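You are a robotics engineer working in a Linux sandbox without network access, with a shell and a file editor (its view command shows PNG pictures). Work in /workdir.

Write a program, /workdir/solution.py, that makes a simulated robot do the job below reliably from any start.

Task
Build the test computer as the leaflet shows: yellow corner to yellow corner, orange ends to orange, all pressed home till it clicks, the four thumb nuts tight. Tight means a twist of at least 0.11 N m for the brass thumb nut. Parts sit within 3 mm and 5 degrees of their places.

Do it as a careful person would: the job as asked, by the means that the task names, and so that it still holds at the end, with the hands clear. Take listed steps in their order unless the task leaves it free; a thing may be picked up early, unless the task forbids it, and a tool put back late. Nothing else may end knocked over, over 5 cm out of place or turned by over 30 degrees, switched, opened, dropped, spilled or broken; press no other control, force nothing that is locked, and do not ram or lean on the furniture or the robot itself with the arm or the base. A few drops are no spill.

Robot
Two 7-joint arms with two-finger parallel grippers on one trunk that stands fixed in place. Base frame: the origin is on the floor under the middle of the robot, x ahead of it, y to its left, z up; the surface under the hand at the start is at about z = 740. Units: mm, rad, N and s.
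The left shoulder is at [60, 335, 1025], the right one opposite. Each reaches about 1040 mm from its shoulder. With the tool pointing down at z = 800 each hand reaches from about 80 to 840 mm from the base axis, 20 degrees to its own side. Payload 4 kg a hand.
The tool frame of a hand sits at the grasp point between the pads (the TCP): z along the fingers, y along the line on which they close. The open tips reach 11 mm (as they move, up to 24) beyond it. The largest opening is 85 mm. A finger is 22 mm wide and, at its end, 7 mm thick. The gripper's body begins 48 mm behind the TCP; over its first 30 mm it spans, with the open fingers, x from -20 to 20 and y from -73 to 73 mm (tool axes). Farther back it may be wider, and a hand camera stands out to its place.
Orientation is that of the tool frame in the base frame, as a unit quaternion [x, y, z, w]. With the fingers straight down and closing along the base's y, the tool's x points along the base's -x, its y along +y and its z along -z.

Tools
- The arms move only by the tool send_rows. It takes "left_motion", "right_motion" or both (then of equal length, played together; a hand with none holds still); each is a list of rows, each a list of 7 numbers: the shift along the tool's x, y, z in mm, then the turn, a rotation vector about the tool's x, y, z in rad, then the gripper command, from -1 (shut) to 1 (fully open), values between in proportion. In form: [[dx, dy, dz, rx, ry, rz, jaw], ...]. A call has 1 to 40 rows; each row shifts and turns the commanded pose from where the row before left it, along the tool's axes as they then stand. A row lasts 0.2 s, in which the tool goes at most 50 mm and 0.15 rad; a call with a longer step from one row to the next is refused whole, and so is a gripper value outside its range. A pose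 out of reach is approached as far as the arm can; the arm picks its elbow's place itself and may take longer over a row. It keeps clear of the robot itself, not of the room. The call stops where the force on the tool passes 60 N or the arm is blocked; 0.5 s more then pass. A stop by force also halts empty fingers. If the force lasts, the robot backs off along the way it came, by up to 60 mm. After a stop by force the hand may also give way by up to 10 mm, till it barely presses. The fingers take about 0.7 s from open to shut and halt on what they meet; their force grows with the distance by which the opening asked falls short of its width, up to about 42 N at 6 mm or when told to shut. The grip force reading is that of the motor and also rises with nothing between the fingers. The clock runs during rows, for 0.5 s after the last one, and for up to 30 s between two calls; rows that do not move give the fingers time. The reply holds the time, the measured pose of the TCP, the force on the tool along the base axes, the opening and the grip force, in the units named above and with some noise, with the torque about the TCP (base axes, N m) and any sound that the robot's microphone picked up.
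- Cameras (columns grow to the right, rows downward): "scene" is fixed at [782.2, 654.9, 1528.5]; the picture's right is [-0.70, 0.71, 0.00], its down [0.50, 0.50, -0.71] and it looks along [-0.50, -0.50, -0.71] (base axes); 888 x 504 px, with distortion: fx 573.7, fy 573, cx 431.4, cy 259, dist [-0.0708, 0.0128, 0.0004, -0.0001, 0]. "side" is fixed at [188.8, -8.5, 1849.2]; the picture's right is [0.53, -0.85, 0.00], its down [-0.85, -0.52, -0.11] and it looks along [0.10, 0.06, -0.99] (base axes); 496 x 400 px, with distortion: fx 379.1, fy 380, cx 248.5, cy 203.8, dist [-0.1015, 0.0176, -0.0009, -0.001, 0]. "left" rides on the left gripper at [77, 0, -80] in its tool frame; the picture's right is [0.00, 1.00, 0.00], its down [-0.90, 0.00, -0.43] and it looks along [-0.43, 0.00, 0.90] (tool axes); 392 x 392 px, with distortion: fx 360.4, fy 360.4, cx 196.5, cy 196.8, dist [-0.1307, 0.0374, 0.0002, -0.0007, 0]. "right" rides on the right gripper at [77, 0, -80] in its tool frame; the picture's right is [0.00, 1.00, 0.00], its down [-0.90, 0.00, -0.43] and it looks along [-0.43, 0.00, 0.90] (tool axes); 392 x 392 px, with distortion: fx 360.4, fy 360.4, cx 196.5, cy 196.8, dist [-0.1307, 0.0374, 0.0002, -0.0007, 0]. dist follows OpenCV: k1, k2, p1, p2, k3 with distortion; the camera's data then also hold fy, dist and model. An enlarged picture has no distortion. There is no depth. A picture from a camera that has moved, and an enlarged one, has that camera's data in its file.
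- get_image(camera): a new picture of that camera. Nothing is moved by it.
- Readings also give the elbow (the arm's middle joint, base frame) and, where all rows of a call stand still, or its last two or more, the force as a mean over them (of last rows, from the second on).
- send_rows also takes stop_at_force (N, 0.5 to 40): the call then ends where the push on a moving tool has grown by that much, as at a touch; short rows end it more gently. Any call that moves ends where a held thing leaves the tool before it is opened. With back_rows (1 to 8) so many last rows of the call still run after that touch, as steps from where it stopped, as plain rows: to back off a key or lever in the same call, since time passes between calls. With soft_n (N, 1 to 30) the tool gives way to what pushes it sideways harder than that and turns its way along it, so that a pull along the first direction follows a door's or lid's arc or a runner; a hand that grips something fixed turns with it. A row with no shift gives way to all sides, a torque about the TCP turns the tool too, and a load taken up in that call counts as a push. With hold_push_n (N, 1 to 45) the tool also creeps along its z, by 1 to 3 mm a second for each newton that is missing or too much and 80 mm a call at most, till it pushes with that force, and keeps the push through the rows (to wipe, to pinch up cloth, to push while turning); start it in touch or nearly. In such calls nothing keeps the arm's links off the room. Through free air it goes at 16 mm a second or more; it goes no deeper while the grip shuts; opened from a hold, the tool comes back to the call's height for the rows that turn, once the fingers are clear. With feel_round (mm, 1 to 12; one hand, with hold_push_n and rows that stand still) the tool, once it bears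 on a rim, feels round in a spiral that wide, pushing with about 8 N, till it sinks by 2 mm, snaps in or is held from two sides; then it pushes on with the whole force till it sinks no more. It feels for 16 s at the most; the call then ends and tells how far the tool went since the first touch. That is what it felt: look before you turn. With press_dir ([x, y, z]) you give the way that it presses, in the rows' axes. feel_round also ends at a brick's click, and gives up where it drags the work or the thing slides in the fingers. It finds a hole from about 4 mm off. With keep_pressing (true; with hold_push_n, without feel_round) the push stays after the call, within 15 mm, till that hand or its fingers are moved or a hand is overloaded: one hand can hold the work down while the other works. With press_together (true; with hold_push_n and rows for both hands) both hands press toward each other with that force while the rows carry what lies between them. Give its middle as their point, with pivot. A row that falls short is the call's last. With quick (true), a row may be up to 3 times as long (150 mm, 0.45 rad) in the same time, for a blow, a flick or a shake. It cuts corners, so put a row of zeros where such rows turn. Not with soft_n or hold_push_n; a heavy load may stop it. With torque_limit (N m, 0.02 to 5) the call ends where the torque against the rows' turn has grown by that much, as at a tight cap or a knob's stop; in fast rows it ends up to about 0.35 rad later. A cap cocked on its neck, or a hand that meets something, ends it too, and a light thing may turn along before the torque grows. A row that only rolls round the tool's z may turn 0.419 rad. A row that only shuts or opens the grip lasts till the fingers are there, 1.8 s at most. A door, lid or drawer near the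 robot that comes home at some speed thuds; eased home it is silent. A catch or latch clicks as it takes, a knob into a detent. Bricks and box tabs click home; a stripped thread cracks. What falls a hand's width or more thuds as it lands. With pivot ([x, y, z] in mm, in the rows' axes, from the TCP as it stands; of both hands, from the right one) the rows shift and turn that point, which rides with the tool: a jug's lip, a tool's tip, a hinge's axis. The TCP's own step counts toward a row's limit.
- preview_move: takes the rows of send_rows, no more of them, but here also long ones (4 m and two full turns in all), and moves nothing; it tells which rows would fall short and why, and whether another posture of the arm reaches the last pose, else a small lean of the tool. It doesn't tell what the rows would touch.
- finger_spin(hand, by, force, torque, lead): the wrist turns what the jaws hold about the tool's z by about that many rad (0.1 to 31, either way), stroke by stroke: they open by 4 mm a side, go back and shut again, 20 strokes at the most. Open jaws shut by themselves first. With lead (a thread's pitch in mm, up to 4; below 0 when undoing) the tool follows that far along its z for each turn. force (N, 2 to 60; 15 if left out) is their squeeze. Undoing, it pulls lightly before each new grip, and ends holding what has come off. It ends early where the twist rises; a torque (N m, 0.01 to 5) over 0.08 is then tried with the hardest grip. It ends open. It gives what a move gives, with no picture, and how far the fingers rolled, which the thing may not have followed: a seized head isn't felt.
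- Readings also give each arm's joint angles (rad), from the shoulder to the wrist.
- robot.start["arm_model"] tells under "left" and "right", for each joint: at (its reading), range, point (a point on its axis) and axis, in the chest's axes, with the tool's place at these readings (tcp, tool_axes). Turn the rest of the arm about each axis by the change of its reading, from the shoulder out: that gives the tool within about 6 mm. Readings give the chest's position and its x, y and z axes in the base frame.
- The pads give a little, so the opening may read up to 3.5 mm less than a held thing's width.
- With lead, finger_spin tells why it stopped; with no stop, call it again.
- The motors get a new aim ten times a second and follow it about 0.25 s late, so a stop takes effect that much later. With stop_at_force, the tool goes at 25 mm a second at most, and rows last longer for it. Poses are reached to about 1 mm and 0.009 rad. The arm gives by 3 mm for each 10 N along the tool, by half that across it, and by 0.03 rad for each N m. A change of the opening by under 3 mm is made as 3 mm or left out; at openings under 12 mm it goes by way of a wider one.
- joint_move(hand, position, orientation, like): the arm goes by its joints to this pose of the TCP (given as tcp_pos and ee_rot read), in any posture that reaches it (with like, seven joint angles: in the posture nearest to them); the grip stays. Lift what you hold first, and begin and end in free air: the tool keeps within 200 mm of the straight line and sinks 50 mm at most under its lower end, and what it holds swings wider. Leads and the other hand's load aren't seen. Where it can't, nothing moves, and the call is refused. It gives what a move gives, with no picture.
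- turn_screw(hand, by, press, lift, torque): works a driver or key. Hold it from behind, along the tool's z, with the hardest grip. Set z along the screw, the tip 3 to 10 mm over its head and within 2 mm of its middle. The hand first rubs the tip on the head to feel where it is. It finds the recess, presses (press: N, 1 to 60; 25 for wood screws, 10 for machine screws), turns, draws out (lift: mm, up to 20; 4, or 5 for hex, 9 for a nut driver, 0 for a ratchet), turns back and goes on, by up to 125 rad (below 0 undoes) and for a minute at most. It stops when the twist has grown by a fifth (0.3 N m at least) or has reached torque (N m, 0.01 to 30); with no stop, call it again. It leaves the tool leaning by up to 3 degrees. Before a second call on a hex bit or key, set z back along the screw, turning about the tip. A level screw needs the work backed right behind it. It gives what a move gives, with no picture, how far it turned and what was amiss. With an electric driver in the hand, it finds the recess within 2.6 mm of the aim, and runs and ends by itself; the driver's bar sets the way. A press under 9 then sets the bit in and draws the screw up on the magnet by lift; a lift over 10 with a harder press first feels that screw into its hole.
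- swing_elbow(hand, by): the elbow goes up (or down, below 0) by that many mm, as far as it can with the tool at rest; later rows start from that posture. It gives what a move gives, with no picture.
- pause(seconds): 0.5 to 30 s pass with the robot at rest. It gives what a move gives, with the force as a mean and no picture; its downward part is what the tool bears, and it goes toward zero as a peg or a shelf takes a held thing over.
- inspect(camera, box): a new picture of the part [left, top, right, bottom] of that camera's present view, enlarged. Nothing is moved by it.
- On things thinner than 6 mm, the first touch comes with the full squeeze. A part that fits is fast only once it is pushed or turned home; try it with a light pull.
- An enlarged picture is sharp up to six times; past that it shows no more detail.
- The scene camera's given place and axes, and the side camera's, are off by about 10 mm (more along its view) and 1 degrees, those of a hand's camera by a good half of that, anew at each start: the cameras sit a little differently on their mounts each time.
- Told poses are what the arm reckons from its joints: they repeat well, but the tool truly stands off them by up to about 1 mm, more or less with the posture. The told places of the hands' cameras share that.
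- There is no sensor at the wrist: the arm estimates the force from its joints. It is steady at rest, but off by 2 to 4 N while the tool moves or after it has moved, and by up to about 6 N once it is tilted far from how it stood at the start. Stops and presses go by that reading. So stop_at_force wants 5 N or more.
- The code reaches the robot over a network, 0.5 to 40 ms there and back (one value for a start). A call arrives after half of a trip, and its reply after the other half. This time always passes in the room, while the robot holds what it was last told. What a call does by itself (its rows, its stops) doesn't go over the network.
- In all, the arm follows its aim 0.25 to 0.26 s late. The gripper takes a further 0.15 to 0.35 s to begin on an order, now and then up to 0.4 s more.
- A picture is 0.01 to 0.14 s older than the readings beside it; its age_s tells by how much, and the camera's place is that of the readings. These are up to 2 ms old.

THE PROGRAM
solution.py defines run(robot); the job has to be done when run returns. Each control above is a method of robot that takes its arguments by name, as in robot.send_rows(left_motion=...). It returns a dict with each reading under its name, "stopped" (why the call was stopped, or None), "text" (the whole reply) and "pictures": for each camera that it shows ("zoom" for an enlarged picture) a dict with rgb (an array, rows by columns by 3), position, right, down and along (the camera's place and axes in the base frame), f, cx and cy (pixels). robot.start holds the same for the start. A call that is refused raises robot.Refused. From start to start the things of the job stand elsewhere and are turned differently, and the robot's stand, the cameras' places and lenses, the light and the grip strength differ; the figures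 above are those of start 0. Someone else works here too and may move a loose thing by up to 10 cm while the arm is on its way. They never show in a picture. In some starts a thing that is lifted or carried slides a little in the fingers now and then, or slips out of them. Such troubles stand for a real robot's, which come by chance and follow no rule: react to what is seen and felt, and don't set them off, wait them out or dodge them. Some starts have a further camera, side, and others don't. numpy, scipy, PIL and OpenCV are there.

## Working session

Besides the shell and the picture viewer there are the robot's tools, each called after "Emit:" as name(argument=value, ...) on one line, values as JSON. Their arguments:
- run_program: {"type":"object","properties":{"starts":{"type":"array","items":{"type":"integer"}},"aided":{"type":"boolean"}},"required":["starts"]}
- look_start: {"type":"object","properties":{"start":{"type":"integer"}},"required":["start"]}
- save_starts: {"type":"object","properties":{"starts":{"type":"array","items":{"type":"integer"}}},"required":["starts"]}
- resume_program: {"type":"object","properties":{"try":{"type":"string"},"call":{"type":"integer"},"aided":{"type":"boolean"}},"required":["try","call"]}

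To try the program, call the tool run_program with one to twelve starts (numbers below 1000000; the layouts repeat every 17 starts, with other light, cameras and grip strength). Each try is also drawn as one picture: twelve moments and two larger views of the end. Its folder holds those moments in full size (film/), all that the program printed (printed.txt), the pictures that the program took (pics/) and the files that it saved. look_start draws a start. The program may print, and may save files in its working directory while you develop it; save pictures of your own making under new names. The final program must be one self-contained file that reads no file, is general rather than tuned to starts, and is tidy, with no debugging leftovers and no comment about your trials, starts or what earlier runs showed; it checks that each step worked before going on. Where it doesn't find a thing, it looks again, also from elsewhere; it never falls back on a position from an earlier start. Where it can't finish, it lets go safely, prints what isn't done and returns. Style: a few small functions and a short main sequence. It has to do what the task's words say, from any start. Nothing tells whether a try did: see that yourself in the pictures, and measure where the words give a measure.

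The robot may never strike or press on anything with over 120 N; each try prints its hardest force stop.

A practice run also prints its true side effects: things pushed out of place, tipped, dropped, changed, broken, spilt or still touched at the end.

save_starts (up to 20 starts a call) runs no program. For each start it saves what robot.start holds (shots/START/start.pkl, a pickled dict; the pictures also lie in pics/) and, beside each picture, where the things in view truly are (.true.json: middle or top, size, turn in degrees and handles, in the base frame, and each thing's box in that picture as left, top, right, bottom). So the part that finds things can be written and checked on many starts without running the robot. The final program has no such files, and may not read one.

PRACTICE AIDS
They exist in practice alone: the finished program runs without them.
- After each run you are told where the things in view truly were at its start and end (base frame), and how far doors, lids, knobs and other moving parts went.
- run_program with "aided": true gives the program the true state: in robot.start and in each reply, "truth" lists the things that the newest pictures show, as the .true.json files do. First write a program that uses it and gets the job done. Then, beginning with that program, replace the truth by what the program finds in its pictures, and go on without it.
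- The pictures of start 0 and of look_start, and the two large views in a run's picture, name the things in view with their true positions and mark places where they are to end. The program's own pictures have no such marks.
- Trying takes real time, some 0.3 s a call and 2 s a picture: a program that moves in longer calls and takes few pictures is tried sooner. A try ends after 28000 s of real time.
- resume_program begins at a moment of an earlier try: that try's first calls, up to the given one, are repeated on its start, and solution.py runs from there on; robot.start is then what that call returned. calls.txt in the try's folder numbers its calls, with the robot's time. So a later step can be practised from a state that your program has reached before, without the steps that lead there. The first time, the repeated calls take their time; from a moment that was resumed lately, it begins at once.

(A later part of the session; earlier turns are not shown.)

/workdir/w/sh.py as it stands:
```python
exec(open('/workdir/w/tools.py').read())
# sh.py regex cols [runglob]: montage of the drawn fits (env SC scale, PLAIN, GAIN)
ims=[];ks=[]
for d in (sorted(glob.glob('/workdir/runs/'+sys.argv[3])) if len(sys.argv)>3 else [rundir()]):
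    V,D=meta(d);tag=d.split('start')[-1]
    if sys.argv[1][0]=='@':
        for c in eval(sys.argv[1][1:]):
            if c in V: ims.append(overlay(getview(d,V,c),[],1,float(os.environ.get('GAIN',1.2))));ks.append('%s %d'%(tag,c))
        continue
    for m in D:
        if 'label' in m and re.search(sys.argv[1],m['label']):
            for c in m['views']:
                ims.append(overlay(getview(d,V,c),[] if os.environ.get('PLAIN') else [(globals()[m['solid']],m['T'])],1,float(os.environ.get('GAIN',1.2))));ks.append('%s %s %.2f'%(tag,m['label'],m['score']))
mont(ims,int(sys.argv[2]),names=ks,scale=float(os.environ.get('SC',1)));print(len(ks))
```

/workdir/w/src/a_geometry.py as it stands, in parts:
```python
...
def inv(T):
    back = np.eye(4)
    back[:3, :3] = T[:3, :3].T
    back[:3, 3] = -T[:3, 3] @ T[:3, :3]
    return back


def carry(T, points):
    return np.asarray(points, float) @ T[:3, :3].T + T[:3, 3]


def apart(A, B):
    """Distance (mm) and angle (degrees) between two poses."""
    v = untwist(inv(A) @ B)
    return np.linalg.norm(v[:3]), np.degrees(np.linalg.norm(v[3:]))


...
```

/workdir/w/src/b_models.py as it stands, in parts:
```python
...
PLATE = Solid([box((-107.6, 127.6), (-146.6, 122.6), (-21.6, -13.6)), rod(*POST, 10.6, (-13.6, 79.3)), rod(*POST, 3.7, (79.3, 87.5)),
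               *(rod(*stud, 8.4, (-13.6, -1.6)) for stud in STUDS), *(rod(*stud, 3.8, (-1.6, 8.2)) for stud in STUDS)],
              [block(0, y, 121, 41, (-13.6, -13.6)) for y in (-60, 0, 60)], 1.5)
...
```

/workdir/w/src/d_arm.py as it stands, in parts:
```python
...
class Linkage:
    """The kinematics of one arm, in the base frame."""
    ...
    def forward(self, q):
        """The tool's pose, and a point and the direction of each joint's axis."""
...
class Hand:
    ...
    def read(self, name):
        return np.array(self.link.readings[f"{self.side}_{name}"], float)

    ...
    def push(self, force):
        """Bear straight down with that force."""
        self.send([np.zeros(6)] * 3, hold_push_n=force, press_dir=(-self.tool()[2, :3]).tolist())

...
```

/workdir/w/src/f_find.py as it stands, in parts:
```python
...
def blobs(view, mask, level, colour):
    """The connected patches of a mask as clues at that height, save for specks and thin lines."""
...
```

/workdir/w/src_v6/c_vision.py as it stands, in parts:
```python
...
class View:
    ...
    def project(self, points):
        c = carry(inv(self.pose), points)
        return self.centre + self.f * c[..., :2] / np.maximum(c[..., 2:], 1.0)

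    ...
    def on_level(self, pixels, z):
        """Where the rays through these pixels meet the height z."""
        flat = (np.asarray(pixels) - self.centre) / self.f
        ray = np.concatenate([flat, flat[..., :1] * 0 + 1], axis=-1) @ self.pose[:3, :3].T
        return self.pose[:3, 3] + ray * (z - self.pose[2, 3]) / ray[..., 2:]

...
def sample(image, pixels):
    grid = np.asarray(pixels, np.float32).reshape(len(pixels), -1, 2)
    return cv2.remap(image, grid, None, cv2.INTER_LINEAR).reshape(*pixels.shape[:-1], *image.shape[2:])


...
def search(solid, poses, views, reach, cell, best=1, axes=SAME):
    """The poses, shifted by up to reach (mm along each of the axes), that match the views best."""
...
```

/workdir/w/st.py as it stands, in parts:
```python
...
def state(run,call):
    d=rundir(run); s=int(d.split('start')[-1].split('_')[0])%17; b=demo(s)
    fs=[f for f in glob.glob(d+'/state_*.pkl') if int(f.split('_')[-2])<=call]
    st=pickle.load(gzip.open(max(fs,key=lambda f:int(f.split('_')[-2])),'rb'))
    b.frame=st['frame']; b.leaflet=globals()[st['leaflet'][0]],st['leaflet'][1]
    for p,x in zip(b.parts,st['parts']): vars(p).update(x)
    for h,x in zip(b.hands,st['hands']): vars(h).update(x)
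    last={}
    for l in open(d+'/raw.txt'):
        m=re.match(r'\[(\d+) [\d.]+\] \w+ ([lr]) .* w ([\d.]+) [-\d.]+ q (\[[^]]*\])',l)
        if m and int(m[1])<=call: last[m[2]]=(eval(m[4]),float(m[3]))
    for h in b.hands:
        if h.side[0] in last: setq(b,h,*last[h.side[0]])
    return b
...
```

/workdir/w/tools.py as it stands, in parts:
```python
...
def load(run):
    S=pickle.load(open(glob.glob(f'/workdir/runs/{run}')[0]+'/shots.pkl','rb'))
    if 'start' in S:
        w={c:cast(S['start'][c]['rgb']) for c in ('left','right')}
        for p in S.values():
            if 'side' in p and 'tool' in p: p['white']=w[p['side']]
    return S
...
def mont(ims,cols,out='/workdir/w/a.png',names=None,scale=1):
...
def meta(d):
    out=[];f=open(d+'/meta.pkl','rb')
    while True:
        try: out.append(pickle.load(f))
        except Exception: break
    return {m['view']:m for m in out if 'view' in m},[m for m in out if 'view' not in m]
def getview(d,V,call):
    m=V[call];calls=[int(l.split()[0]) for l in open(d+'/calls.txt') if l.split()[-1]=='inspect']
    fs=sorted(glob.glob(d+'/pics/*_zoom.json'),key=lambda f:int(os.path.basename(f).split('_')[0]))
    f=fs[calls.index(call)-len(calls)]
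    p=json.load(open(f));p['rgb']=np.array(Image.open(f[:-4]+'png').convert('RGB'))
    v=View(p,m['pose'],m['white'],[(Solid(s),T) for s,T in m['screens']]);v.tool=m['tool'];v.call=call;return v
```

```bash
cd /workdir; cat w/src/g_plan.py; sed -n 1,60p w/src/a_geometry.py
```

```text
# ---------------------------------------------------------------- choosing grips

Move = collections.namedtuple("Move", "cost hand grip place opening goal release")
Way = collections.namedtuple("Way", "cost moves ready")


def access(T, moves, width, obstacles):
    """For each shift of the tool from T: what the tightness round a thing of that width costs, and the best opening."""
    def gap(solid, place=SAME):
        return gaps(solid.at(T @ place), obstacles, moves @ T[:3, :3].T)

    behind = np.minimum(gap(WRIST), gap(WRIST, shift(z=-45))) - 6
    openings = np.clip(width + np.array([14, 9, 5]), 12, 85)
    spare = np.array([np.minimum(behind, gap(fingers(width, opening))) if behind.max() > 0.5 else behind for opening in openings])
    costs = np.where(spare > 0.5, 2 / np.maximum(spare, 0.5) + 12 / (openings - width)[:, None], np.inf)
    hidden = gap(SIGHT, shift(z=-15) @ SIGHT_PLACE) < 0
    return costs.min(0) + 3 * hidden + max(slant(T @ SIGHT_PLACE) - 45, 0) / 15, openings[costs.argmin(0)]


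def steady_attitudes(solid):
    """Those of the solid's square attitudes in which it stays put on a flat top."""
    weights = solid.pieces[:, 3:6].prod(1)
    for R in (SAME, turn("x", 90), turn("x", -90), turn("y", 90), turn("y", -90)):
        corners = carry(R, solid.corners - weights @ solid.pieces[:, :3] / weights.sum())
        feet = corners[corners[:, 2] < corners[:, 2].min() + 1]
        if min(*-feet[:, :2].min(0), *feet[:, :2].max(0)) > -0.2 * feet[0, 2]:
            yield R


def cheapest(options, count):
    return min(itertools.islice(options, count), key=lambda option: option.cost, default=None)


class Planner:
    """Ways to bring one part to its place: at once, after laying it down anew, or by passing it to the other hand."""

    def __init__(self, bench, part, *extra):
        self.bench, self.part, self.goals = bench, part, bench.goals(part)
        self.obstacles, self.known = np.vstack([bench.obstacles(part), *extra]), {}

    def access(self, pose, grip):
        key = grip, pose.tobytes()
            self.known[key] = access(pose @ grip.pose, grip.shifts[0], grip.width, self.obstacles)

    def moves(self, start, goals, care=20):
        """Moves with one grip from start to one of the goals, the less leaning ones first."""
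        options = [(grip.cost + (lean / 40) ** 2 + (slant(goal @ grip.pose) / care) ** 2, grip, goal)
                   for grip in self.part.grips if (lean := slant(start @ grip.pose)) < 66 for goal in goals if slant(goal @ grip.pose) < 71]
        for cost, grip, goal in sorted(options, key=lambda option: option[0]):
            if not len(grip.shifts[0]) or np.isinf(self.access(start, grip)[0]).all():
                continue
            (taking, openings), (leaving, releases) = self.access(start, grip), self.access(goal, grip)
            costs = cost + grip.shifts[1] + taking + leaving
            k = costs.argmin()
            place = grip.pose @ shift(*grip.shifts[0][k])
            for hand in self.bench.hands if np.isfinite(costs[k]) else ():
                postures = [posture(hand, pose @ place, self.obstacles) for pose in (start, goal)]
                if all(q is not None for q in postures):
                    yield Move(costs[k] + effort(hand, *postures) / 6, hand, grip, place, openings[k], goal, releases[k])

    def rests(self, like):
        """Poses on free parts of the mat, steady or in the attitude of the given pose."""
        solid, frame = self.part.solid, self.bench.frame
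        clutter = np.vstack([other.at(T) for other, T in self.bench.things(self.part) if other is not FLOORING])
        spots = np.array(list(itertools.product(range(-120, 140, 20), range(-380, 380, 20), [MAT]))) @ frame[:3, :3].T
        free = gaps(Solid([box(2 * solid.radius + 20, 2 * solid.radius + 20, (0, 60))]).at(frame), clutter, spots)
        free += 40 * (free > 0) - np.linalg.norm(frame[:3, 3] + spots - like[:3, 3], axis=1) / 20
        for _ in range(4):
            spot = spots[free.argmax()]
            free[np.linalg.norm(spots - spot, axis=1) < 130] -= 99
            for yaw, R in itertools.product(range(0, 360, 45), [shift(*-like[:3, 3]) @ like, *steady_attitudes(solid)]):
                T = turn("z", yaw) @ R @ shift(*-solid.middle)
                yield shift(*frame[:3, 3] + spot) @ shift(z=0.5 - carry(T, solid.corners)[:, 2].min()) @ T

    def lay_downs(self, start):
        return filter(None, (cheapest(self.moves(start, [rest], 40), 4) for rest in self.rests(start)))

    def meeting(self, *moves):
        """A pose of the part in which both hands reach their grips with their arms clear of each other; or None."""
        poses = shift(self.bench.frame[0, 3] + 30, 0, 880) @ attitudes(360)[::5] @ shift(*-self.part.solid.middle)
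        strain = sum((((poses @ move.place @ shift(z=-310))[:, :3, 3] - move.hand.arm.shoulder - (330, 0, 150)) ** 2).sum(1) for move in moves)
        for pose in (shift(z=rise) @ poses[k] for rise in (0, 110) for k in np.argsort(strain)[:80]):
            if all(clearance(pose @ move.place, self.obstacles, bare(0, 85)) > 15 for move in moves):
                postures = [posture(move.hand, pose @ move.place, self.obstacles) for move in moves]
                if all(q is not None for q in postures) and gaps(*(move.hand.arm.limbs(q) for move, q in zip(moves, postures))) > 30:
                    return pose
        return None

    def directly(self, start):
        return (Way(move.cost, [move], True) for move in self.moves(start, self.goals))

    def by_regrip(self, start):
        for first in self.lay_downs(start):
            if then := cheapest(self.directly(first.goal), 4):
                yield Way(first.cost + then.cost, [first], False)

    def by_handover(self, start):
        for first, goal in itertools.product(itertools.islice(self.moves(start, [start], 90), 40), self.goals[:2]):
            release = min(first.grip.width + 12, 85)
            giver = np.vstack([solid.at(goal @ first.place @ shift(z=-back)) for solid, _ in bare(first.grip.width, release) for back in (0, 25, 50)])
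            giver[:, 3:6] += 2.5
            second = cheapest((move for move in Planner(self.bench, self.part, giver).moves(goal, [goal]) if move.hand is not first.hand), 4)
            meeting = second and self.meeting(first, second)
            if meeting is not None:
                yield Way(first.cost + second.cost, [first._replace(goal=meeting, release=release), second], True)

    def by_trial(self, start):
        """Lay the part down more upright or more in the open; the fingers may turn it as they close."""
        middle = shift(*carry(start, self.part.solid.middle))
        for degrees in (0, -15, 15, -30, 30):
            skew = inv(start) @ middle @ turn("z", degrees) @ inv(middle) @ start
            for move in self.lay_downs(start @ skew):
                yield Way(move.cost + 60 + abs(degrees) - 10 * move.goal[2, 2], [move._replace(place=skew @ move.place, goal=move.goal @ inv(skew))], False)

    def plan(self):
        """The moves to make next, and whether they end over the part's place."""
        ways = []
        for options, count, enough in ((self.directly, 24, 26), (self.by_regrip, 12, 45), (self.by_handover, 6, 80), (self.by_trial, 24, np.inf)):
            ways += itertools.islice(options(self.part.pose), count)
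            if ways and cheapest(ways, None).cost < enough:
                return cheapest(ways, None)[1:]
        raise Trouble(f"no way was found to get hold of the {self.part.name}")
import collections
import contextlib
import functools
import itertools
import re

import cv2
import numpy as np
from scipy.spatial.transform import Rotation


class Trouble(Exception):
    """A step did not come out as it should."""


# ---------------------------------------------------------------- poses (4 x 4 matrices, mm)

def shift(x=0.0, y=0.0, z=0.0):
    T = np.eye(4)
    T[:3, 3] = x, y, z
    return T


def twist(v):
    """The pose with shift v[:3] and rotation vector v[3:]."""
    T = shift(*v[:3])
    T[:3, :3] = cv2.Rodrigues(np.array(v[3:6], float))[0]
    return T


def untwist(T):
    return np.r_[T[:3, 3], Rotation.from_matrix(T[:3, :3]).as_rotvec()]


def turn(axis, degrees):
    return twist(np.radians(degrees) * np.eye(6)[3 + "xyz".index(axis)])


def inv(T):
    back = np.eye(4)
    back[:3, :3] = T[:3, :3].T
    back[:3, 3] = -T[:3, 3] @ T[:3, :3]
    return back


def carry(T, points):
    return np.asarray(points, float) @ T[:3, :3].T + T[:3, 3]


def apart(A, B):
    """Distance (mm) and angle (degrees) between two poses."""
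    v = untwist(inv(A) @ B)
    return np.linalg.norm(v[:3]), np.degrees(np.linalg.norm(v[3:]))


def unit(v):
    return v / np.maximum(np.linalg.norm(v, axis=-1, keepdims=True), 1e-9)


def slant(T):
```

```bash
cd /workdir; grep -h changes runs/028_start*/log.txt | cut -c1-200 | head -8;  GAIN=1 python3 w/sh.py '@[320,349,381]' 3 '028_start103'
```

```text
[395 625 c63]   changes 371 395 [(10, 84.0, 95.0), (24, 89.0, 129.0), (37, 80.0, 129.0)]
[349 571 c57]   changes 320 349 [(65, 16.0, -152.0), (22, -9.0, -152.0), (51, -30.0, -153.0), (11, -45.0, -155.0), (9, 89.0, -149.0), (9420, -17.0, -116.0), (14, 126.0, -143.0), (10735, 88.0, 21.0), (
[381 618 c60]   changes 320 381 [(58555, 17.0, -18.0), (116, -113.0, -133.0), (11, -21.0, -78.0), (9, -6.0, -55.0), (9, -43.0, -51.0), (29, -65.0, -12.0), (17, -53.0, -6.0), (6, -77.0, 17.0)]
[1037 1765 c133]   changes 1019 1037 [(17, -30.0, 102.0), (16, 34.0, 61.0), (62, 48.0, 29.0), (18, 19.0, -23.0), (17, 46.0, 13.0), (26, 60.0, 19.0)]
[261 333 c36]   changes 238 261 [(4839, 47.0, 117.0)]
[755 1376 c104]   changes 561 755 [(66617, 7.0, -7.0)]
[1087 1864 c181]   changes 561 1087 [(66595, 7.0, -6.0)]
[1428 2354 c265]   changes 561 1428 [(65103, 6.0, -5.0), (6, 38.0, -156.0)]
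3
```

View /workdir/w/a.png

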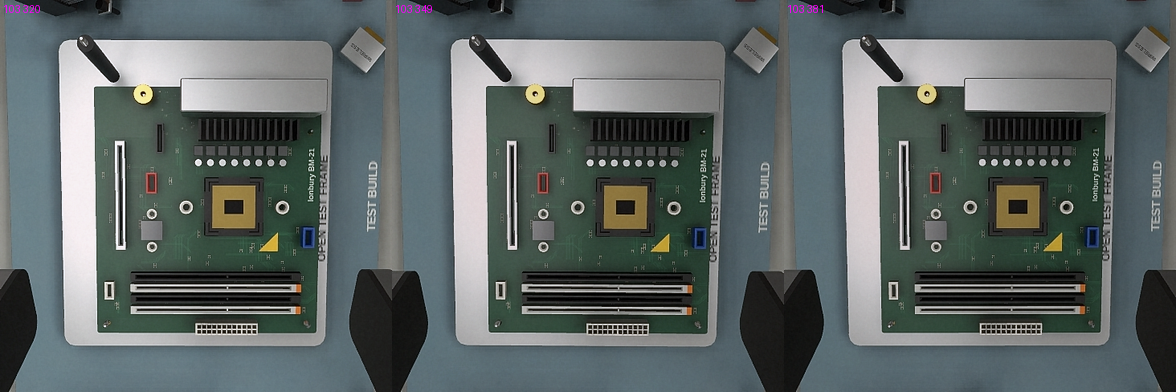

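```bash
cd /workdir; grep -l changes runs/028_start*/log.txt; cat > w/t33.py <<'E'
exec(open('/workdir/w/tools.py').read())
ims=[]
for run,a,b in (('103',320,349),('103',320,381),('103',1019,1037),('118',371,395),('111',238,261)):
    d='/workdir/runs/028_start'+run; V,D=meta(d); frame=[m for m in D if 'frame' in m][0]['frame']
    if a not in V: print('no',run); continue
    before,view=getview(d,V,a),getview(d,V,b); level=frame[2,3]; kernel=np.ones((3,3),np.uint8)
    spots = view.on_level(np.dstack(np.meshgrid(*map(np.arange, view.size))), level + 4)
    new, old = np.sqrt(view.smooth + 4), np.sqrt(sample(before.smooth, before.project(spots)) + 4)
    g=np.median(old/new,axis=(0,1)); print(run,g, apart(before.pose,view.pose))
    new*=g
    diff=np.maximum(new - cv2.dilate(old, kernel), cv2.erode(old, kernel) - new).max(2)
    inside=np.all(np.abs(carry(inv(frame), spots) - PLATE.pieces[0, :3])[..., :2] < PLATE.pieces[0, 3:5] + 8, axis=2)
    print(np.percentile(diff[inside],[50,90,99,99.9]))
    for th in (0.5,0.7,1):
        mask=(diff>th)&inside
        print('  ',th,[(round(c.area), *np.round(carry(inv(frame), c.spot)[:2]).tolist()) for c in blobs(view, cv2.morphologyEx(mask.astype(np.uint8), cv2.MORPH_CLOSE, kernel, iterations=3), level, None)])
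    ims.append(np.dstack([np.clip(diff*128,0,255).astype(np.uint8)]*3))
mont(ims,5,scale=0.7)
E
python3 w/t33.py
```

```text
runs/028_start102/log.txt
runs/028_start103/log.txt
runs/028_start111/log.txt
runs/028_start118/log.txt
103 [1.06 1.06 1.06] (np.float64(0.6910903099262312), np.float64(0.4249219264479768))
[-0.    0.09  0.39  0.97]
   0.5 [(28, 72.0, 22.0), (105, -52.0, 67.0), (50, 10.0, 69.0), (20, -4.0, 69.0), (13, 27.0, 74.0), (159, -17.0, 82.0), (21, -40.0, 85.0), (103, -60.0, 86.0), (346, -17.0, 102.0)]
   0.7 [(15, -49.0, 69.0), (20, -53.0, 87.0), (151, -7.0, 102.0), (47, -28.0, 103.0)]
   1 []
103 [1.08 1.08 1.08] (np.float64(1.3907713592206317), np.float64(0.2900380518174119))
[0.   0.1  0.45 0.79]
   0.5 [(661, 4.0, 66.0), (156, 35.0, 82.0), (43, 2.0, 83.0), (14, -28.0, 82.0), (99, -61.0, 84.0), (240, -21.0, 102.0)]
   0.7 [(15, 47.0, 65.0), (200, -21.0, 102.0)]
   1 [(6, -21.0, 100.0)]
103 [0.99 0.99 0.99] (np.float64(1.3483122450763967), np.float64(0.25847426393931144))
[-0.02  0.06  0.31  0.66]
   0.5 [(17, -30.0, 102.0), (11, -9.0, 100.0), (19, -32.0, 54.0), (16, 34.0, 61.0), (6, -20.0, -61.0), (21, 18.0, -23.0), (17, 43.0, 21.0), (242, 55.0, 18.0), (39, 46.0, 3.0)]
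   0.7 [(18, 19.0, -23.0)]
   1 []
no 118
111 [1.03 1.03 1.03] (np.float64(1.1493725679384148), np.float64(0.3271119898970904))
[0.02 0.37 3.88 5.8 ]
   0.5 [(4341, 49.0, 118.0)]
   0.7 [(4113, 50.0, 119.0)]
   1 [(3698, 51.0, 120.0)]
```

```bash
cd /workdir; grep -h "heard" runs/028_start*/log.txt | sed 's/.*heard//' | sort | uniq -c; cat > w/t34.py <<'E'
exec(open('/workdir/w/tools.py').read())
st=pickle.load(open('/workdir/shots/0/start.pkl','rb')); arms={s[0]:Linkage(st,s) for s in ('left','right')}
def parse(l):
    g=lambda p:np.array(eval(re.search(p,l).group(1)))
    return l.split()[3],g(r'(\[[^]]*\]) F '),g(r' F (\[[^]]*\])'),g(r' q (\[[^]]*\])')
for f in sorted(glob.glob('/workdir/runs/028_start*/raw.txt')):
    L=open(f).read().split('\n'); last=None
    for i,l in enumerate(L):
        if "'hold_push_n': 19" in l:
            s,p0,F0,q=parse(L[i-2]); z=arms[s].forward(q)[0][:3,2]
            if z[2]>-0.97: continue
            key=tuple(np.round(z,1))
            if key==last and 'snap' not in l+L[i+1]: continue
            last=key; out=[]
            for x in L[i-1:i+3]:
                if x is L[i+2] and 'hold_push' not in x: break
                _,p,F,_=parse(x); out.append('%s%s%s'%(np.round(p-p0,1),np.round(F-F0).astype(int),'*' if 'snap' in x else ''))
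            print(f[-11:-8],l.split()[0],s,'z',np.round(z,2),*[re.sub(r'\[ +','[',re.sub(' +',' ',o)) for o in out])
E
python3 w/t34.py
```

```text
     90  snap
      1  thud
102 [585 r z [-0.  0. -1.] [0.2 -0.8 -5.9][0 -1 1] [0.5 -0.2 -7.5][-2 -5 17] [0.5 0.2 -9. ][-4 -7 28] [0.7 -0.2 -8.4][1 0 5]
102 [628 r z [-0.01  0.19 -0.98] [0.2 -0.6 -0.9][1 -1 0] [-0.1 0.1 -1.4][-3 -4 16] [0. 0. -1.2][0 0 4]
102 [642 r z [-0.01  0.18 -0.98] [-0.2 1.7 -3.4][0 1 1] [-0.8 2.1 -5. ][-3 -1 15]* [-0.8 2.1 -4.9][-1 3 4]
102 [696 l z [-0.01  0.   -1.  ] [-0.2 -0.6 -2.3][0 1 2] [-0.4 -0.2 -8. ][-2 3 14]* [-0.4 -0.2 -7.9][0 2 5]
102 [738 r z [-0.01 -0.01 -1.  ] [0.2 0.9 -2. ][0 1 2] [-0.2 1.3 -7.8][-2 -1 12]* [-0.2 1.3 -7.7][0 1 6]
102 [849 r z [-0.01 -0.16 -0.99] [0.7 -0.1 -4.6][0 1 2] [0.8 0.2 -11.8][0 1 10]* [0.8 0.2 -11.7][0 2 6]
102 [884 l z [ 0.01 -0.01 -1.  ] [-0.1 0. 0.3][1 -1 -16] [-0.1 -0.1 -0.1][-1 -2 -1] [-0.1 0. -0.1][1 -3 -13]
102 [937 r z [-0.01  0.   -1.  ] [0.3 0.5 -2.3][1 -1 2] [0.8 0.8 -4.3][-1 -3 17] [1.3 2.2 -7.7][-3 -6 28]* [1.2 2. -7.8][2 0 7]
102 [973 l z [ 0.01  0.   -1.  ] [0.1 0.1 -2.9][2 0 0] [-0.3 -0.2 -4.6][-3 2 17]* [-0.3 -0.2 -4.6][-1 -1 4]
102 [1005 r z [-0.  0. -1.] [0.5 0.1 -32.5][2 0 2] [1.2 0.1 -33.7][1 -3 18]* [1.2 0.1 -33.7][3 -1 5]
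102 [1039 r z [-0.01 -0.02 -1.  ] [0.4 0. -5.5][1 1 -1] [0.7 0.1 -6.8][-2 -3 15] [0.9 0.8 -11.7][-3 -4 25]* [0.8 0.8 -11.7][2 1 4]
103 [638 r z [-0.  0. -1.] [0.3 0.1 -5.9][0 1 1] [0. 0.4 -7.6][-4 -2 18]* [0. 0.4 -7.5][0 0 4]
103 [670 r z [-0.01 -0.   -1.  ] [0. -0.2 -4.7][-1 0 1] [0. -0.7 -6.3][-5 -5 18]* [0. -0.7 -6.3][-1 -1 4]
103 [743 r z [-0.    0.01 -1.  ] [0. -0.3 -4.2][1 0 2] [0.2 0.2 -9.3][0 0 10]* [0.2 0.2 -9.3][1 2 5]
103 [775 r z [ 0.    0.16 -0.99] [0.7 0.4 -1.6][0 0 1] [0.8 0.3 -2. ][-4 -4 20] [0.8 0.5 -1.9][-1 -1 5]
103 [789 r z [ 0.    0.16 -0.99] [-0.2 0.5 -1.9][-1 0 2] [-0.2 0.8 -8. ][-4 -1 13]* [-0.2 0.8 -7.9][-2 0 7]
103 [945 r z [-0.   -0.01 -1.  ] [-0.8 0.4 -3.1][0 0 2] [0. 0.6 -5.2][-2 -3 17] [-0.3 0.8 -8.1][-4 -7 30]* [-0.3 0.5 -8.1][1 0 6]
103 [977 r z [-0.    0.01 -1.  ] [0.3 0.3 -3.9][1 0 2] [0.3 1. -5.8][-2 -2 17] [0.3 1.6 -9.2][-5 -6 27]* [0.3 1.5 -9.2][0 0 5]
103 [1069 r z [ 0.   -0.01 -1.  ] [0. 0.3 -11.7][-1 -2 -1] [0.1 0.5 -25.3][1 1 0] [0.7 0.8 -28.9][-2 -4 25]* [0.7 0.8 -28.9][1 0 3]
103 [1128 l z [-0.   -0.02 -1.  ] [-0.1 -0.3 -3.4][0 2 2] [0.8 0.1 -4.4][-3 4 17] [1.3 -0.4 -10.4][-3 3 22]* [1.1 -0.4 -10.4][2 -2 3]
104 [511 r z [-0.01  0.   -1.  ] [-0.2 0.5 -5.3][1 -1 1] [0.4 1.3 -6.2][-2 -3 16] [0.1 1.8 -9.2][-4 -4 22] [0.3 1.4 -8.5][1 -1 2]
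104 [649 r z [-0.01  0.01 -1.  ] [0. 0. -4.9][-1 0 2] [-0.1 0.2 -5.1][-5 -3 17] [-0.1 0. -6.8][-9 -4 26]* [-0.1 0. -6.8][-3 2 2]
104 [723 r z [-0.   -0.01 -1.  ] [-0.6 -0.1 -2.5][-1 -2 1] [0.1 1.3 -7.9][-1 -1 12]* [0.1 1.3 -7.9][1 2 5]
104 [756 r z [-0.01  0.19 -0.98] [-0.3 -0.1 -2. ][-1 -1 1] [-0.3 -0.2 -2.5][-5 -6 18] [-0.5 -0.4 -2.5][0 -2 3]
104 [769 r z [-0.01  0.19 -0.98] [0. 0.7 -2.6][0 -1 0] [0.3 1.3 -8.6][-1 -1 13]* [0.3 1.3 -8.5][1 2 4]
104 [893 r z [-0.01  0.   -1.  ] [0.7 -0.3 -3.5][0 0 0] [1.3 0. -5.7][-2 -2 16] [1.3 0.7 -8.4][-5 -6 28]* [1.3 0.5 -8.4][1 -1 5]
104 [958 r z [-0.  0. -1.] [0.5 -0.6 -5.2][2 -1 1] [0.7 -0.2 -7.4][-1 -4 16] [0.4 1.6 -10.6][-3 -7 26]* [0.5 0.2 -10.3][0 -2 5]
104 [1027 r z [ 0.   -0.02 -1.  ] [0.1 -0.5 -32.8][0 -2 2] [-0.5 0.1 -34.2][-3 -5 14]* [-0.4 -0.4 -34.2][-2 -1 4]
104 [1059 r z [-0.01 -0.03 -1.  ] [0.8 0.2 -3.6][1 -1 2] [0.9 -0.1 -4.8][-2 -2 14] [1.2 0. -10.2][-2 -3 18]* [0.9 0. -10.2][3 1 0]
106 [481 r z [-0.01  0.   -1.  ] [0.1 -0.5 -6.3][1 0 1] [0.2 0. -8.2][-2 -4 16] [0.4 0.4 -9.9][-2 -6 27] [-0.1 0.3 -8.8][2 -1 4]
106 [565 r z [ 0.    0.06 -1.  ] [0. 0. -6.3][0 1 1] [0.1 0.2 -6.6][-3 -1 19] [0.2 0.3 -6.7][-5 -3 30] [0.2 0.1 -6.4][0 2 3]
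106 [808 r z [-0.    0.18 -0.98] [-0.5 0. -5.3][1 -1 0] [-0.4 0.4 -11.4][0 -1 9]* [-0.3 0.4 -11.4][0 0 5]
106 [839 r z [ 0.01  0.   -1.  ] [-0.2 0.3 -4.4][-1 1 1] [0.4 0.7 -6.1][-3 -2 16] [0.4 1.4 -9.5][-6 -4 27]* [0.4 1.2 -9.5][-1 1 5]
106 [871 r z [-0.    0.01 -1.  ] [0.4 0.8 -3.9][0 0 1] [0.6 1.4 -6. ][-1 -2 14] [0.8 2.4 -9.2][-3 -4 26]* [0.9 1.5 -9.1][2 2 3]
106 [903 r z [ 0.01  0.   -1.  ] [0.5 0.6 -6.8][2 0 2] [0.7 0.6 -7.1][0 -2 18] [0.2 0.5 -8.5][-3 -4 26]* [0.2 0.5 -8.5][2 2 4]
106 [935 r z [ 0.    0.01 -1.  ] [-0.2 -0.3 -31.7][1 0 1] [0. 0. -32.][-1 -3 16] [-0.1 -0.1 -34.1][-3 -6 25]* [-0.1 -0.2 -34. ][1 -2 2]
106 [1099 l z [-0.01 -0.02 -1.  ] [0.8 -0.1 -4.2][1 1 2] [1.1 0.6 -5. ][-2 4 18] [0.9 -0.2 -11. ][-4 4 22]* [0.7 -0.2 -11. ][-1 1 6]
108 [514 r z [-0.    0.01 -1.  ] [0.3 0. -6.8][1 2 1] [0.2 0.3 -8.2][-2 -2 18] [0.2 0.6 -9.1][-4 -4 30] [0.1 0.5 -8.9][1 1 5]
108 [553 r z [ 0.17  0.   -0.98] [-0.8 0.7 -3.8][-1 0 2] [-1. 0.9 -4.3][-6 -5 19] [-0.9 0.8 -6.7][-8 -6 28]* [-0.8 0.8 -6.7][-3 -1 5]
108 [766 r z [-0.    0.17 -0.99] [-0.2 0.1 -5.9][1 1 -1] [-0.3 0.3 -11. ][-1 -3 11]* [-0.3 0.3 -11. ][0 -1 2]
108 [797 r z [-0. -0. -1.] [0.4 0.2 -3.7][0 1 2] [0.4 0.6 -5.7][-1 -2 18] [0.7 0.6 -8.8][-3 -5 30]* [0.7 0.6 -8.8][2 1 5]
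108 [829 r z [ 0.01  0.   -1.  ] [0.7 0. -3.9][1 -1 1] [1.1 0.5 -6. ][-1 -4 16] [1.2 1.9 -9.2][-1 -5 27]* [1.2 1.1 -9.2][4 0 4]
108 [862 r z [ 0.    0.01 -1.  ] [-0.2 -0.1 -7.2][2 0 0] [0.2 0. -7.6][-1 -2 19] [-0.2 -0.1 -9.2][-5 -4 29]* [-0.2 -0.2 -9.2][-1 1 5]
108 [894 r z [-0.01  0.01 -1.  ] [-0.7 -0.6 -32.6][-1 0 4] [-0.6 -0.3 -33. ][-3 -3 18] [-1.2 -0.4 -34.2][-7 -8 30]* [-1.2 -0.4 -34.2][-3 -2 6]
108 [924 r z [-0.   -0.01 -1.  ] [0.6 0.4 -4. ][-1 -1 2] [0.6 0. -4.7][-2 -4 17] [0.8 0.9 -10.4][-5 -5 26]* [0.6 0.9 -10.4][1 -2 4]
111 [525 r z [ 0.    0.02 -1.  ] [0.5 0.6 -5.4][1 -2 0] [0.4 0.6 -7. ][-6 -2 18]* [0.3 0.6 -6.9][0 -1 2]
111 [553 r z [-0.01  0.01 -1.  ] [-0.2 0.2 -3.8][-2 -1 1] [0.2 0.1 -6.7][-6 -1 15]* [0.2 0.1 -6.7][-2 0 5]
112 [498 r z [ 0.03  0.01 -1.  ] [0.7 -0.1 -6.8][0 -3 2] [0.8 -0.3 -9.9][-3 -5 18]* [0.8 -0.3 -9.9][-1 -4 6]
112 [529 r z [-0.17  0.01 -0.99] [-1.3 -0.9 -3.8][4 1 0] [-1.4 -0.9 -4.1][0 -4 20] [-0.7 -0.9 -9.5][-1 -6 26]* [-0.6 -0.9 -9.5][2 -1 6]
112 [631 r z [ 0.01  0.18 -0.98] [0.2 0. -2.5][1 0 1] [0.3 -0.1 -2.9][-3 -4 18] [0.3 0.1 -2.9][0 0 4]
112 [638 r z [ 0.01  0.19 -0.98] [-0.7 0.4 -3.4][0 -1 2] [-0.7 0.3 -9.4][-5 -2 13]* [-0.8 0.4 -9.3][-3 -1 5]
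112 [737 r z [-0.16 -0.   -0.99] [-0.6 1.1 -3.8][-1 2 2] [-0.6 1.3 -10.9][-2 -2 13]* [-0.6 1.3 -10.9][-1 0 6]
112 [770 r z [ 0.01 -0.   -1.  ] [0.6 0.4 -3.9][-1 2 -1] [0.7 1.1 -6.3][-3 -3 19] [0.9 1.2 -9. ][-6 -5 30]* [0.9 0.8 -9. ][-2 1 6]
112 [804 r z [ 0.01  0.01 -1.  ] [0. -0.1 -3. ][0 3 2] [-0.5 1.9 -4.9][-5 0 20] [0. 3. -8.5][-5 -4 30]* [-0.4 1.9 -8.7][-1 1 9]
112 [838 r z [ 0.  0. -1.] [0.3 0.7 -7.3][-1 -1 2] [0.7 1.2 -7.7][-4 -5 22] [0.8 0.5 -10.2][-7 -7 29]* [0.8 0.5 -10.3][-3 -2 8]
112 [872 r z [ 0.   -0.01 -1.  ] [-0.8 -0.6 -32.3][0 -1 0] [-0.6 -0.6 -33.6][-4 -4 18]* [-0.6 -0.6 -33.5][-3 -2 6]
112 [993 r z [-0.    0.09 -1.  ] [0.8 -0.5 -3.9][0 0 1] [1.1 -1.3 -4.7][-3 -5 18] [1.1 -2. -6. ][-6 -8 31] [1. -1.9 -6. ][-1 -4 6]
112 [1030 r z [ 0.   0.1 -1. ] [-0.5 0.5 -4.5][2 0 3] [-0.4 0.8 -5.3][-3 -3 20] [-0.5 0.8 -12.1][-4 -4 27]* [-0.5 0.8 -12.1][1 0 7]
114 [502 r z [-0.01  0.   -1.  ] [-0.2 -0.4 -6.5][1 1 0] [-0.3 -0.2 -7.8][-5 -1 18]* [-0.3 -0.3 -7.7][-1 -1 4]
114 [534 r z [ 0.01 -0.16 -0.99] [-1. -0.8 -5.3][0 0 2] [-0.5 -0.5 -5.7][-6 0 18] [-0.9 -0.5 -6.4][-9 -1 30]* [-0.9 -0.5 -6.4][0 0 4]
114 [627 r z [-0.  0. -1.] [1.1 0.1 -3.8][0 0 2] [1. 0.1 -9.8][-3 0 11]* [1. 0.1 -9.7][0 0 4]
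114 [745 r z [ 0.  0. -1.] [0. -0.4 -2.6][1 0 2] [0.1 -0.2 -8.5][-2 0 10]* [0. -0.2 -8.5][0 0 4]
114 [776 r z [ 0.01 -0.   -1.  ] [0.4 0.6 -4.6][0 -1 3] [0.5 0.6 -11.6][0 -1 6]* [0.5 0.6 -11.6][0 -1 4]
114 [820 r z [-0.01 -0.   -1.  ] [1. 0.2 -2.5][-1 0 1] [0.7 0.1 -4.5][-5 0 14] [0.8 0.5 -7.7][-8 0 28]* [0.8 0.7 -7.6][-2 1 7]
114 [852 r z [ 0. -0. -1.] [1. -0.4 -3.7][1 0 0] [0.8 -0.3 -5.1][-3 -1 17] [1.2 0.3 -8.6][-6 -3 22]* [1.1 0.3 -8.6][0 -1 3]
114 [884 r z [ 0.01  0.   -1.  ] [-0.5 -0.1 -7.9][0 1 2] [0.2 -0.2 -8.3][-4 1 19] [0. -0.5 -9.1][-6 -2 30]* [0. -0.5 -9.1][-1 0 6]
114 [915 r z [-0.01 -0.01 -1.  ] [-1.1 0.1 -32.8][0 0 1] [-1.2 0.6 -34.1][-4 0 17]* [-1.2 0.6 -34.1][-2 0 4]
114 [947 r z [-0. -0. -1.] [0.1 -0.3 -4.5][0 0 2] [0.5 -1.1 -5.8][-1 -1 15] [0.7 -0.7 -10.5][-4 1 23]* [0.5 -0.6 -10.5][2 0 5]
118 [603 r z [ 0.    0.01 -1.  ] [-0.4 0.1 -6.1][-1 -1 1] [0. 0.3 -7.7][-3 -2 15] [0.1 0.6 -9.8][-6 -3 26] [-0.2 0.6 -8.8][1 1 3]
118 [667 l z [ 0.01  0.   -1.  ] [-0.1 0.6 -4.5][1 1 1] [0.2 0.6 -6.1][-3 7 19]* [0.2 0.7 -6.1][1 2 6]
118 [767 r z [-0.17  0.01 -0.99] [0.6 0.5 -2.1][-2 -1 2] [0.5 1.1 -8.2][-3 -2 11]* [0.4 1.1 -8.1][-1 -1 3]
118 [951 r z [ 0.01  0.2  -0.98] [-0.3 -0.5 -2.7][-1 0 0] [0. -0.3 -3. ][-4 -3 19] [-0.1 -0.3 -3.2][-2 0 3]
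118 [963 r z [ 0.01  0.19 -0.98] [-0.5 0.6 -2.6][0 1 1] [-0.2 1. -7.4][-2 0 12] [-0.2 0.7 -11.5][-6 -1 28]* [-0.2 0.7 -11.4][-2 2 4]
118 [996 r z [-0.  0. -1.] [-0.1 -0.8 -4.4][0 -1 0] [0.3 -0.2 -6.5][-3 -4 15] [0.4 0.1 -9.4][-4 -6 27]* [0.4 0.1 -9.3][2 0 2]
118 [1028 r z [-0.01  0.01 -1.  ] [0.6 -0.1 -3.5][2 -1 1] [-0.1 0.9 -4.6][-2 -3 19] [0.2 1.2 -8.5][-4 -4 29]* [0.2 1.1 -8.5][0 1 5]
118 [1058 r z [-0. -0. -1.] [0.4 -0.1 -7.2][-1 -1 0] [1. 0.6 -7.6][-3 -4 20] [0.7 0.4 -8.5][-4 -4 28]* [0.8 0.4 -8.4][-1 -1 5]
118 [1090 r z [-0.   -0.01 -1.  ] [0.3 -0.4 -33.5][1 -1 2] [0.4 0.2 -34.6][-1 -3 16]* [0.4 0.2 -34.6][1 -1 4]
118 [1199 r z [ 0.01  0.02 -1.  ] [-0.3 0.3 -0.9][-1 2 -4] [0.4 -0.4 -2.3][-1 -1 11] [0.6 1. -6.5][-4 2 18]* [0.5 1. -6.5][1 5 -2]
```

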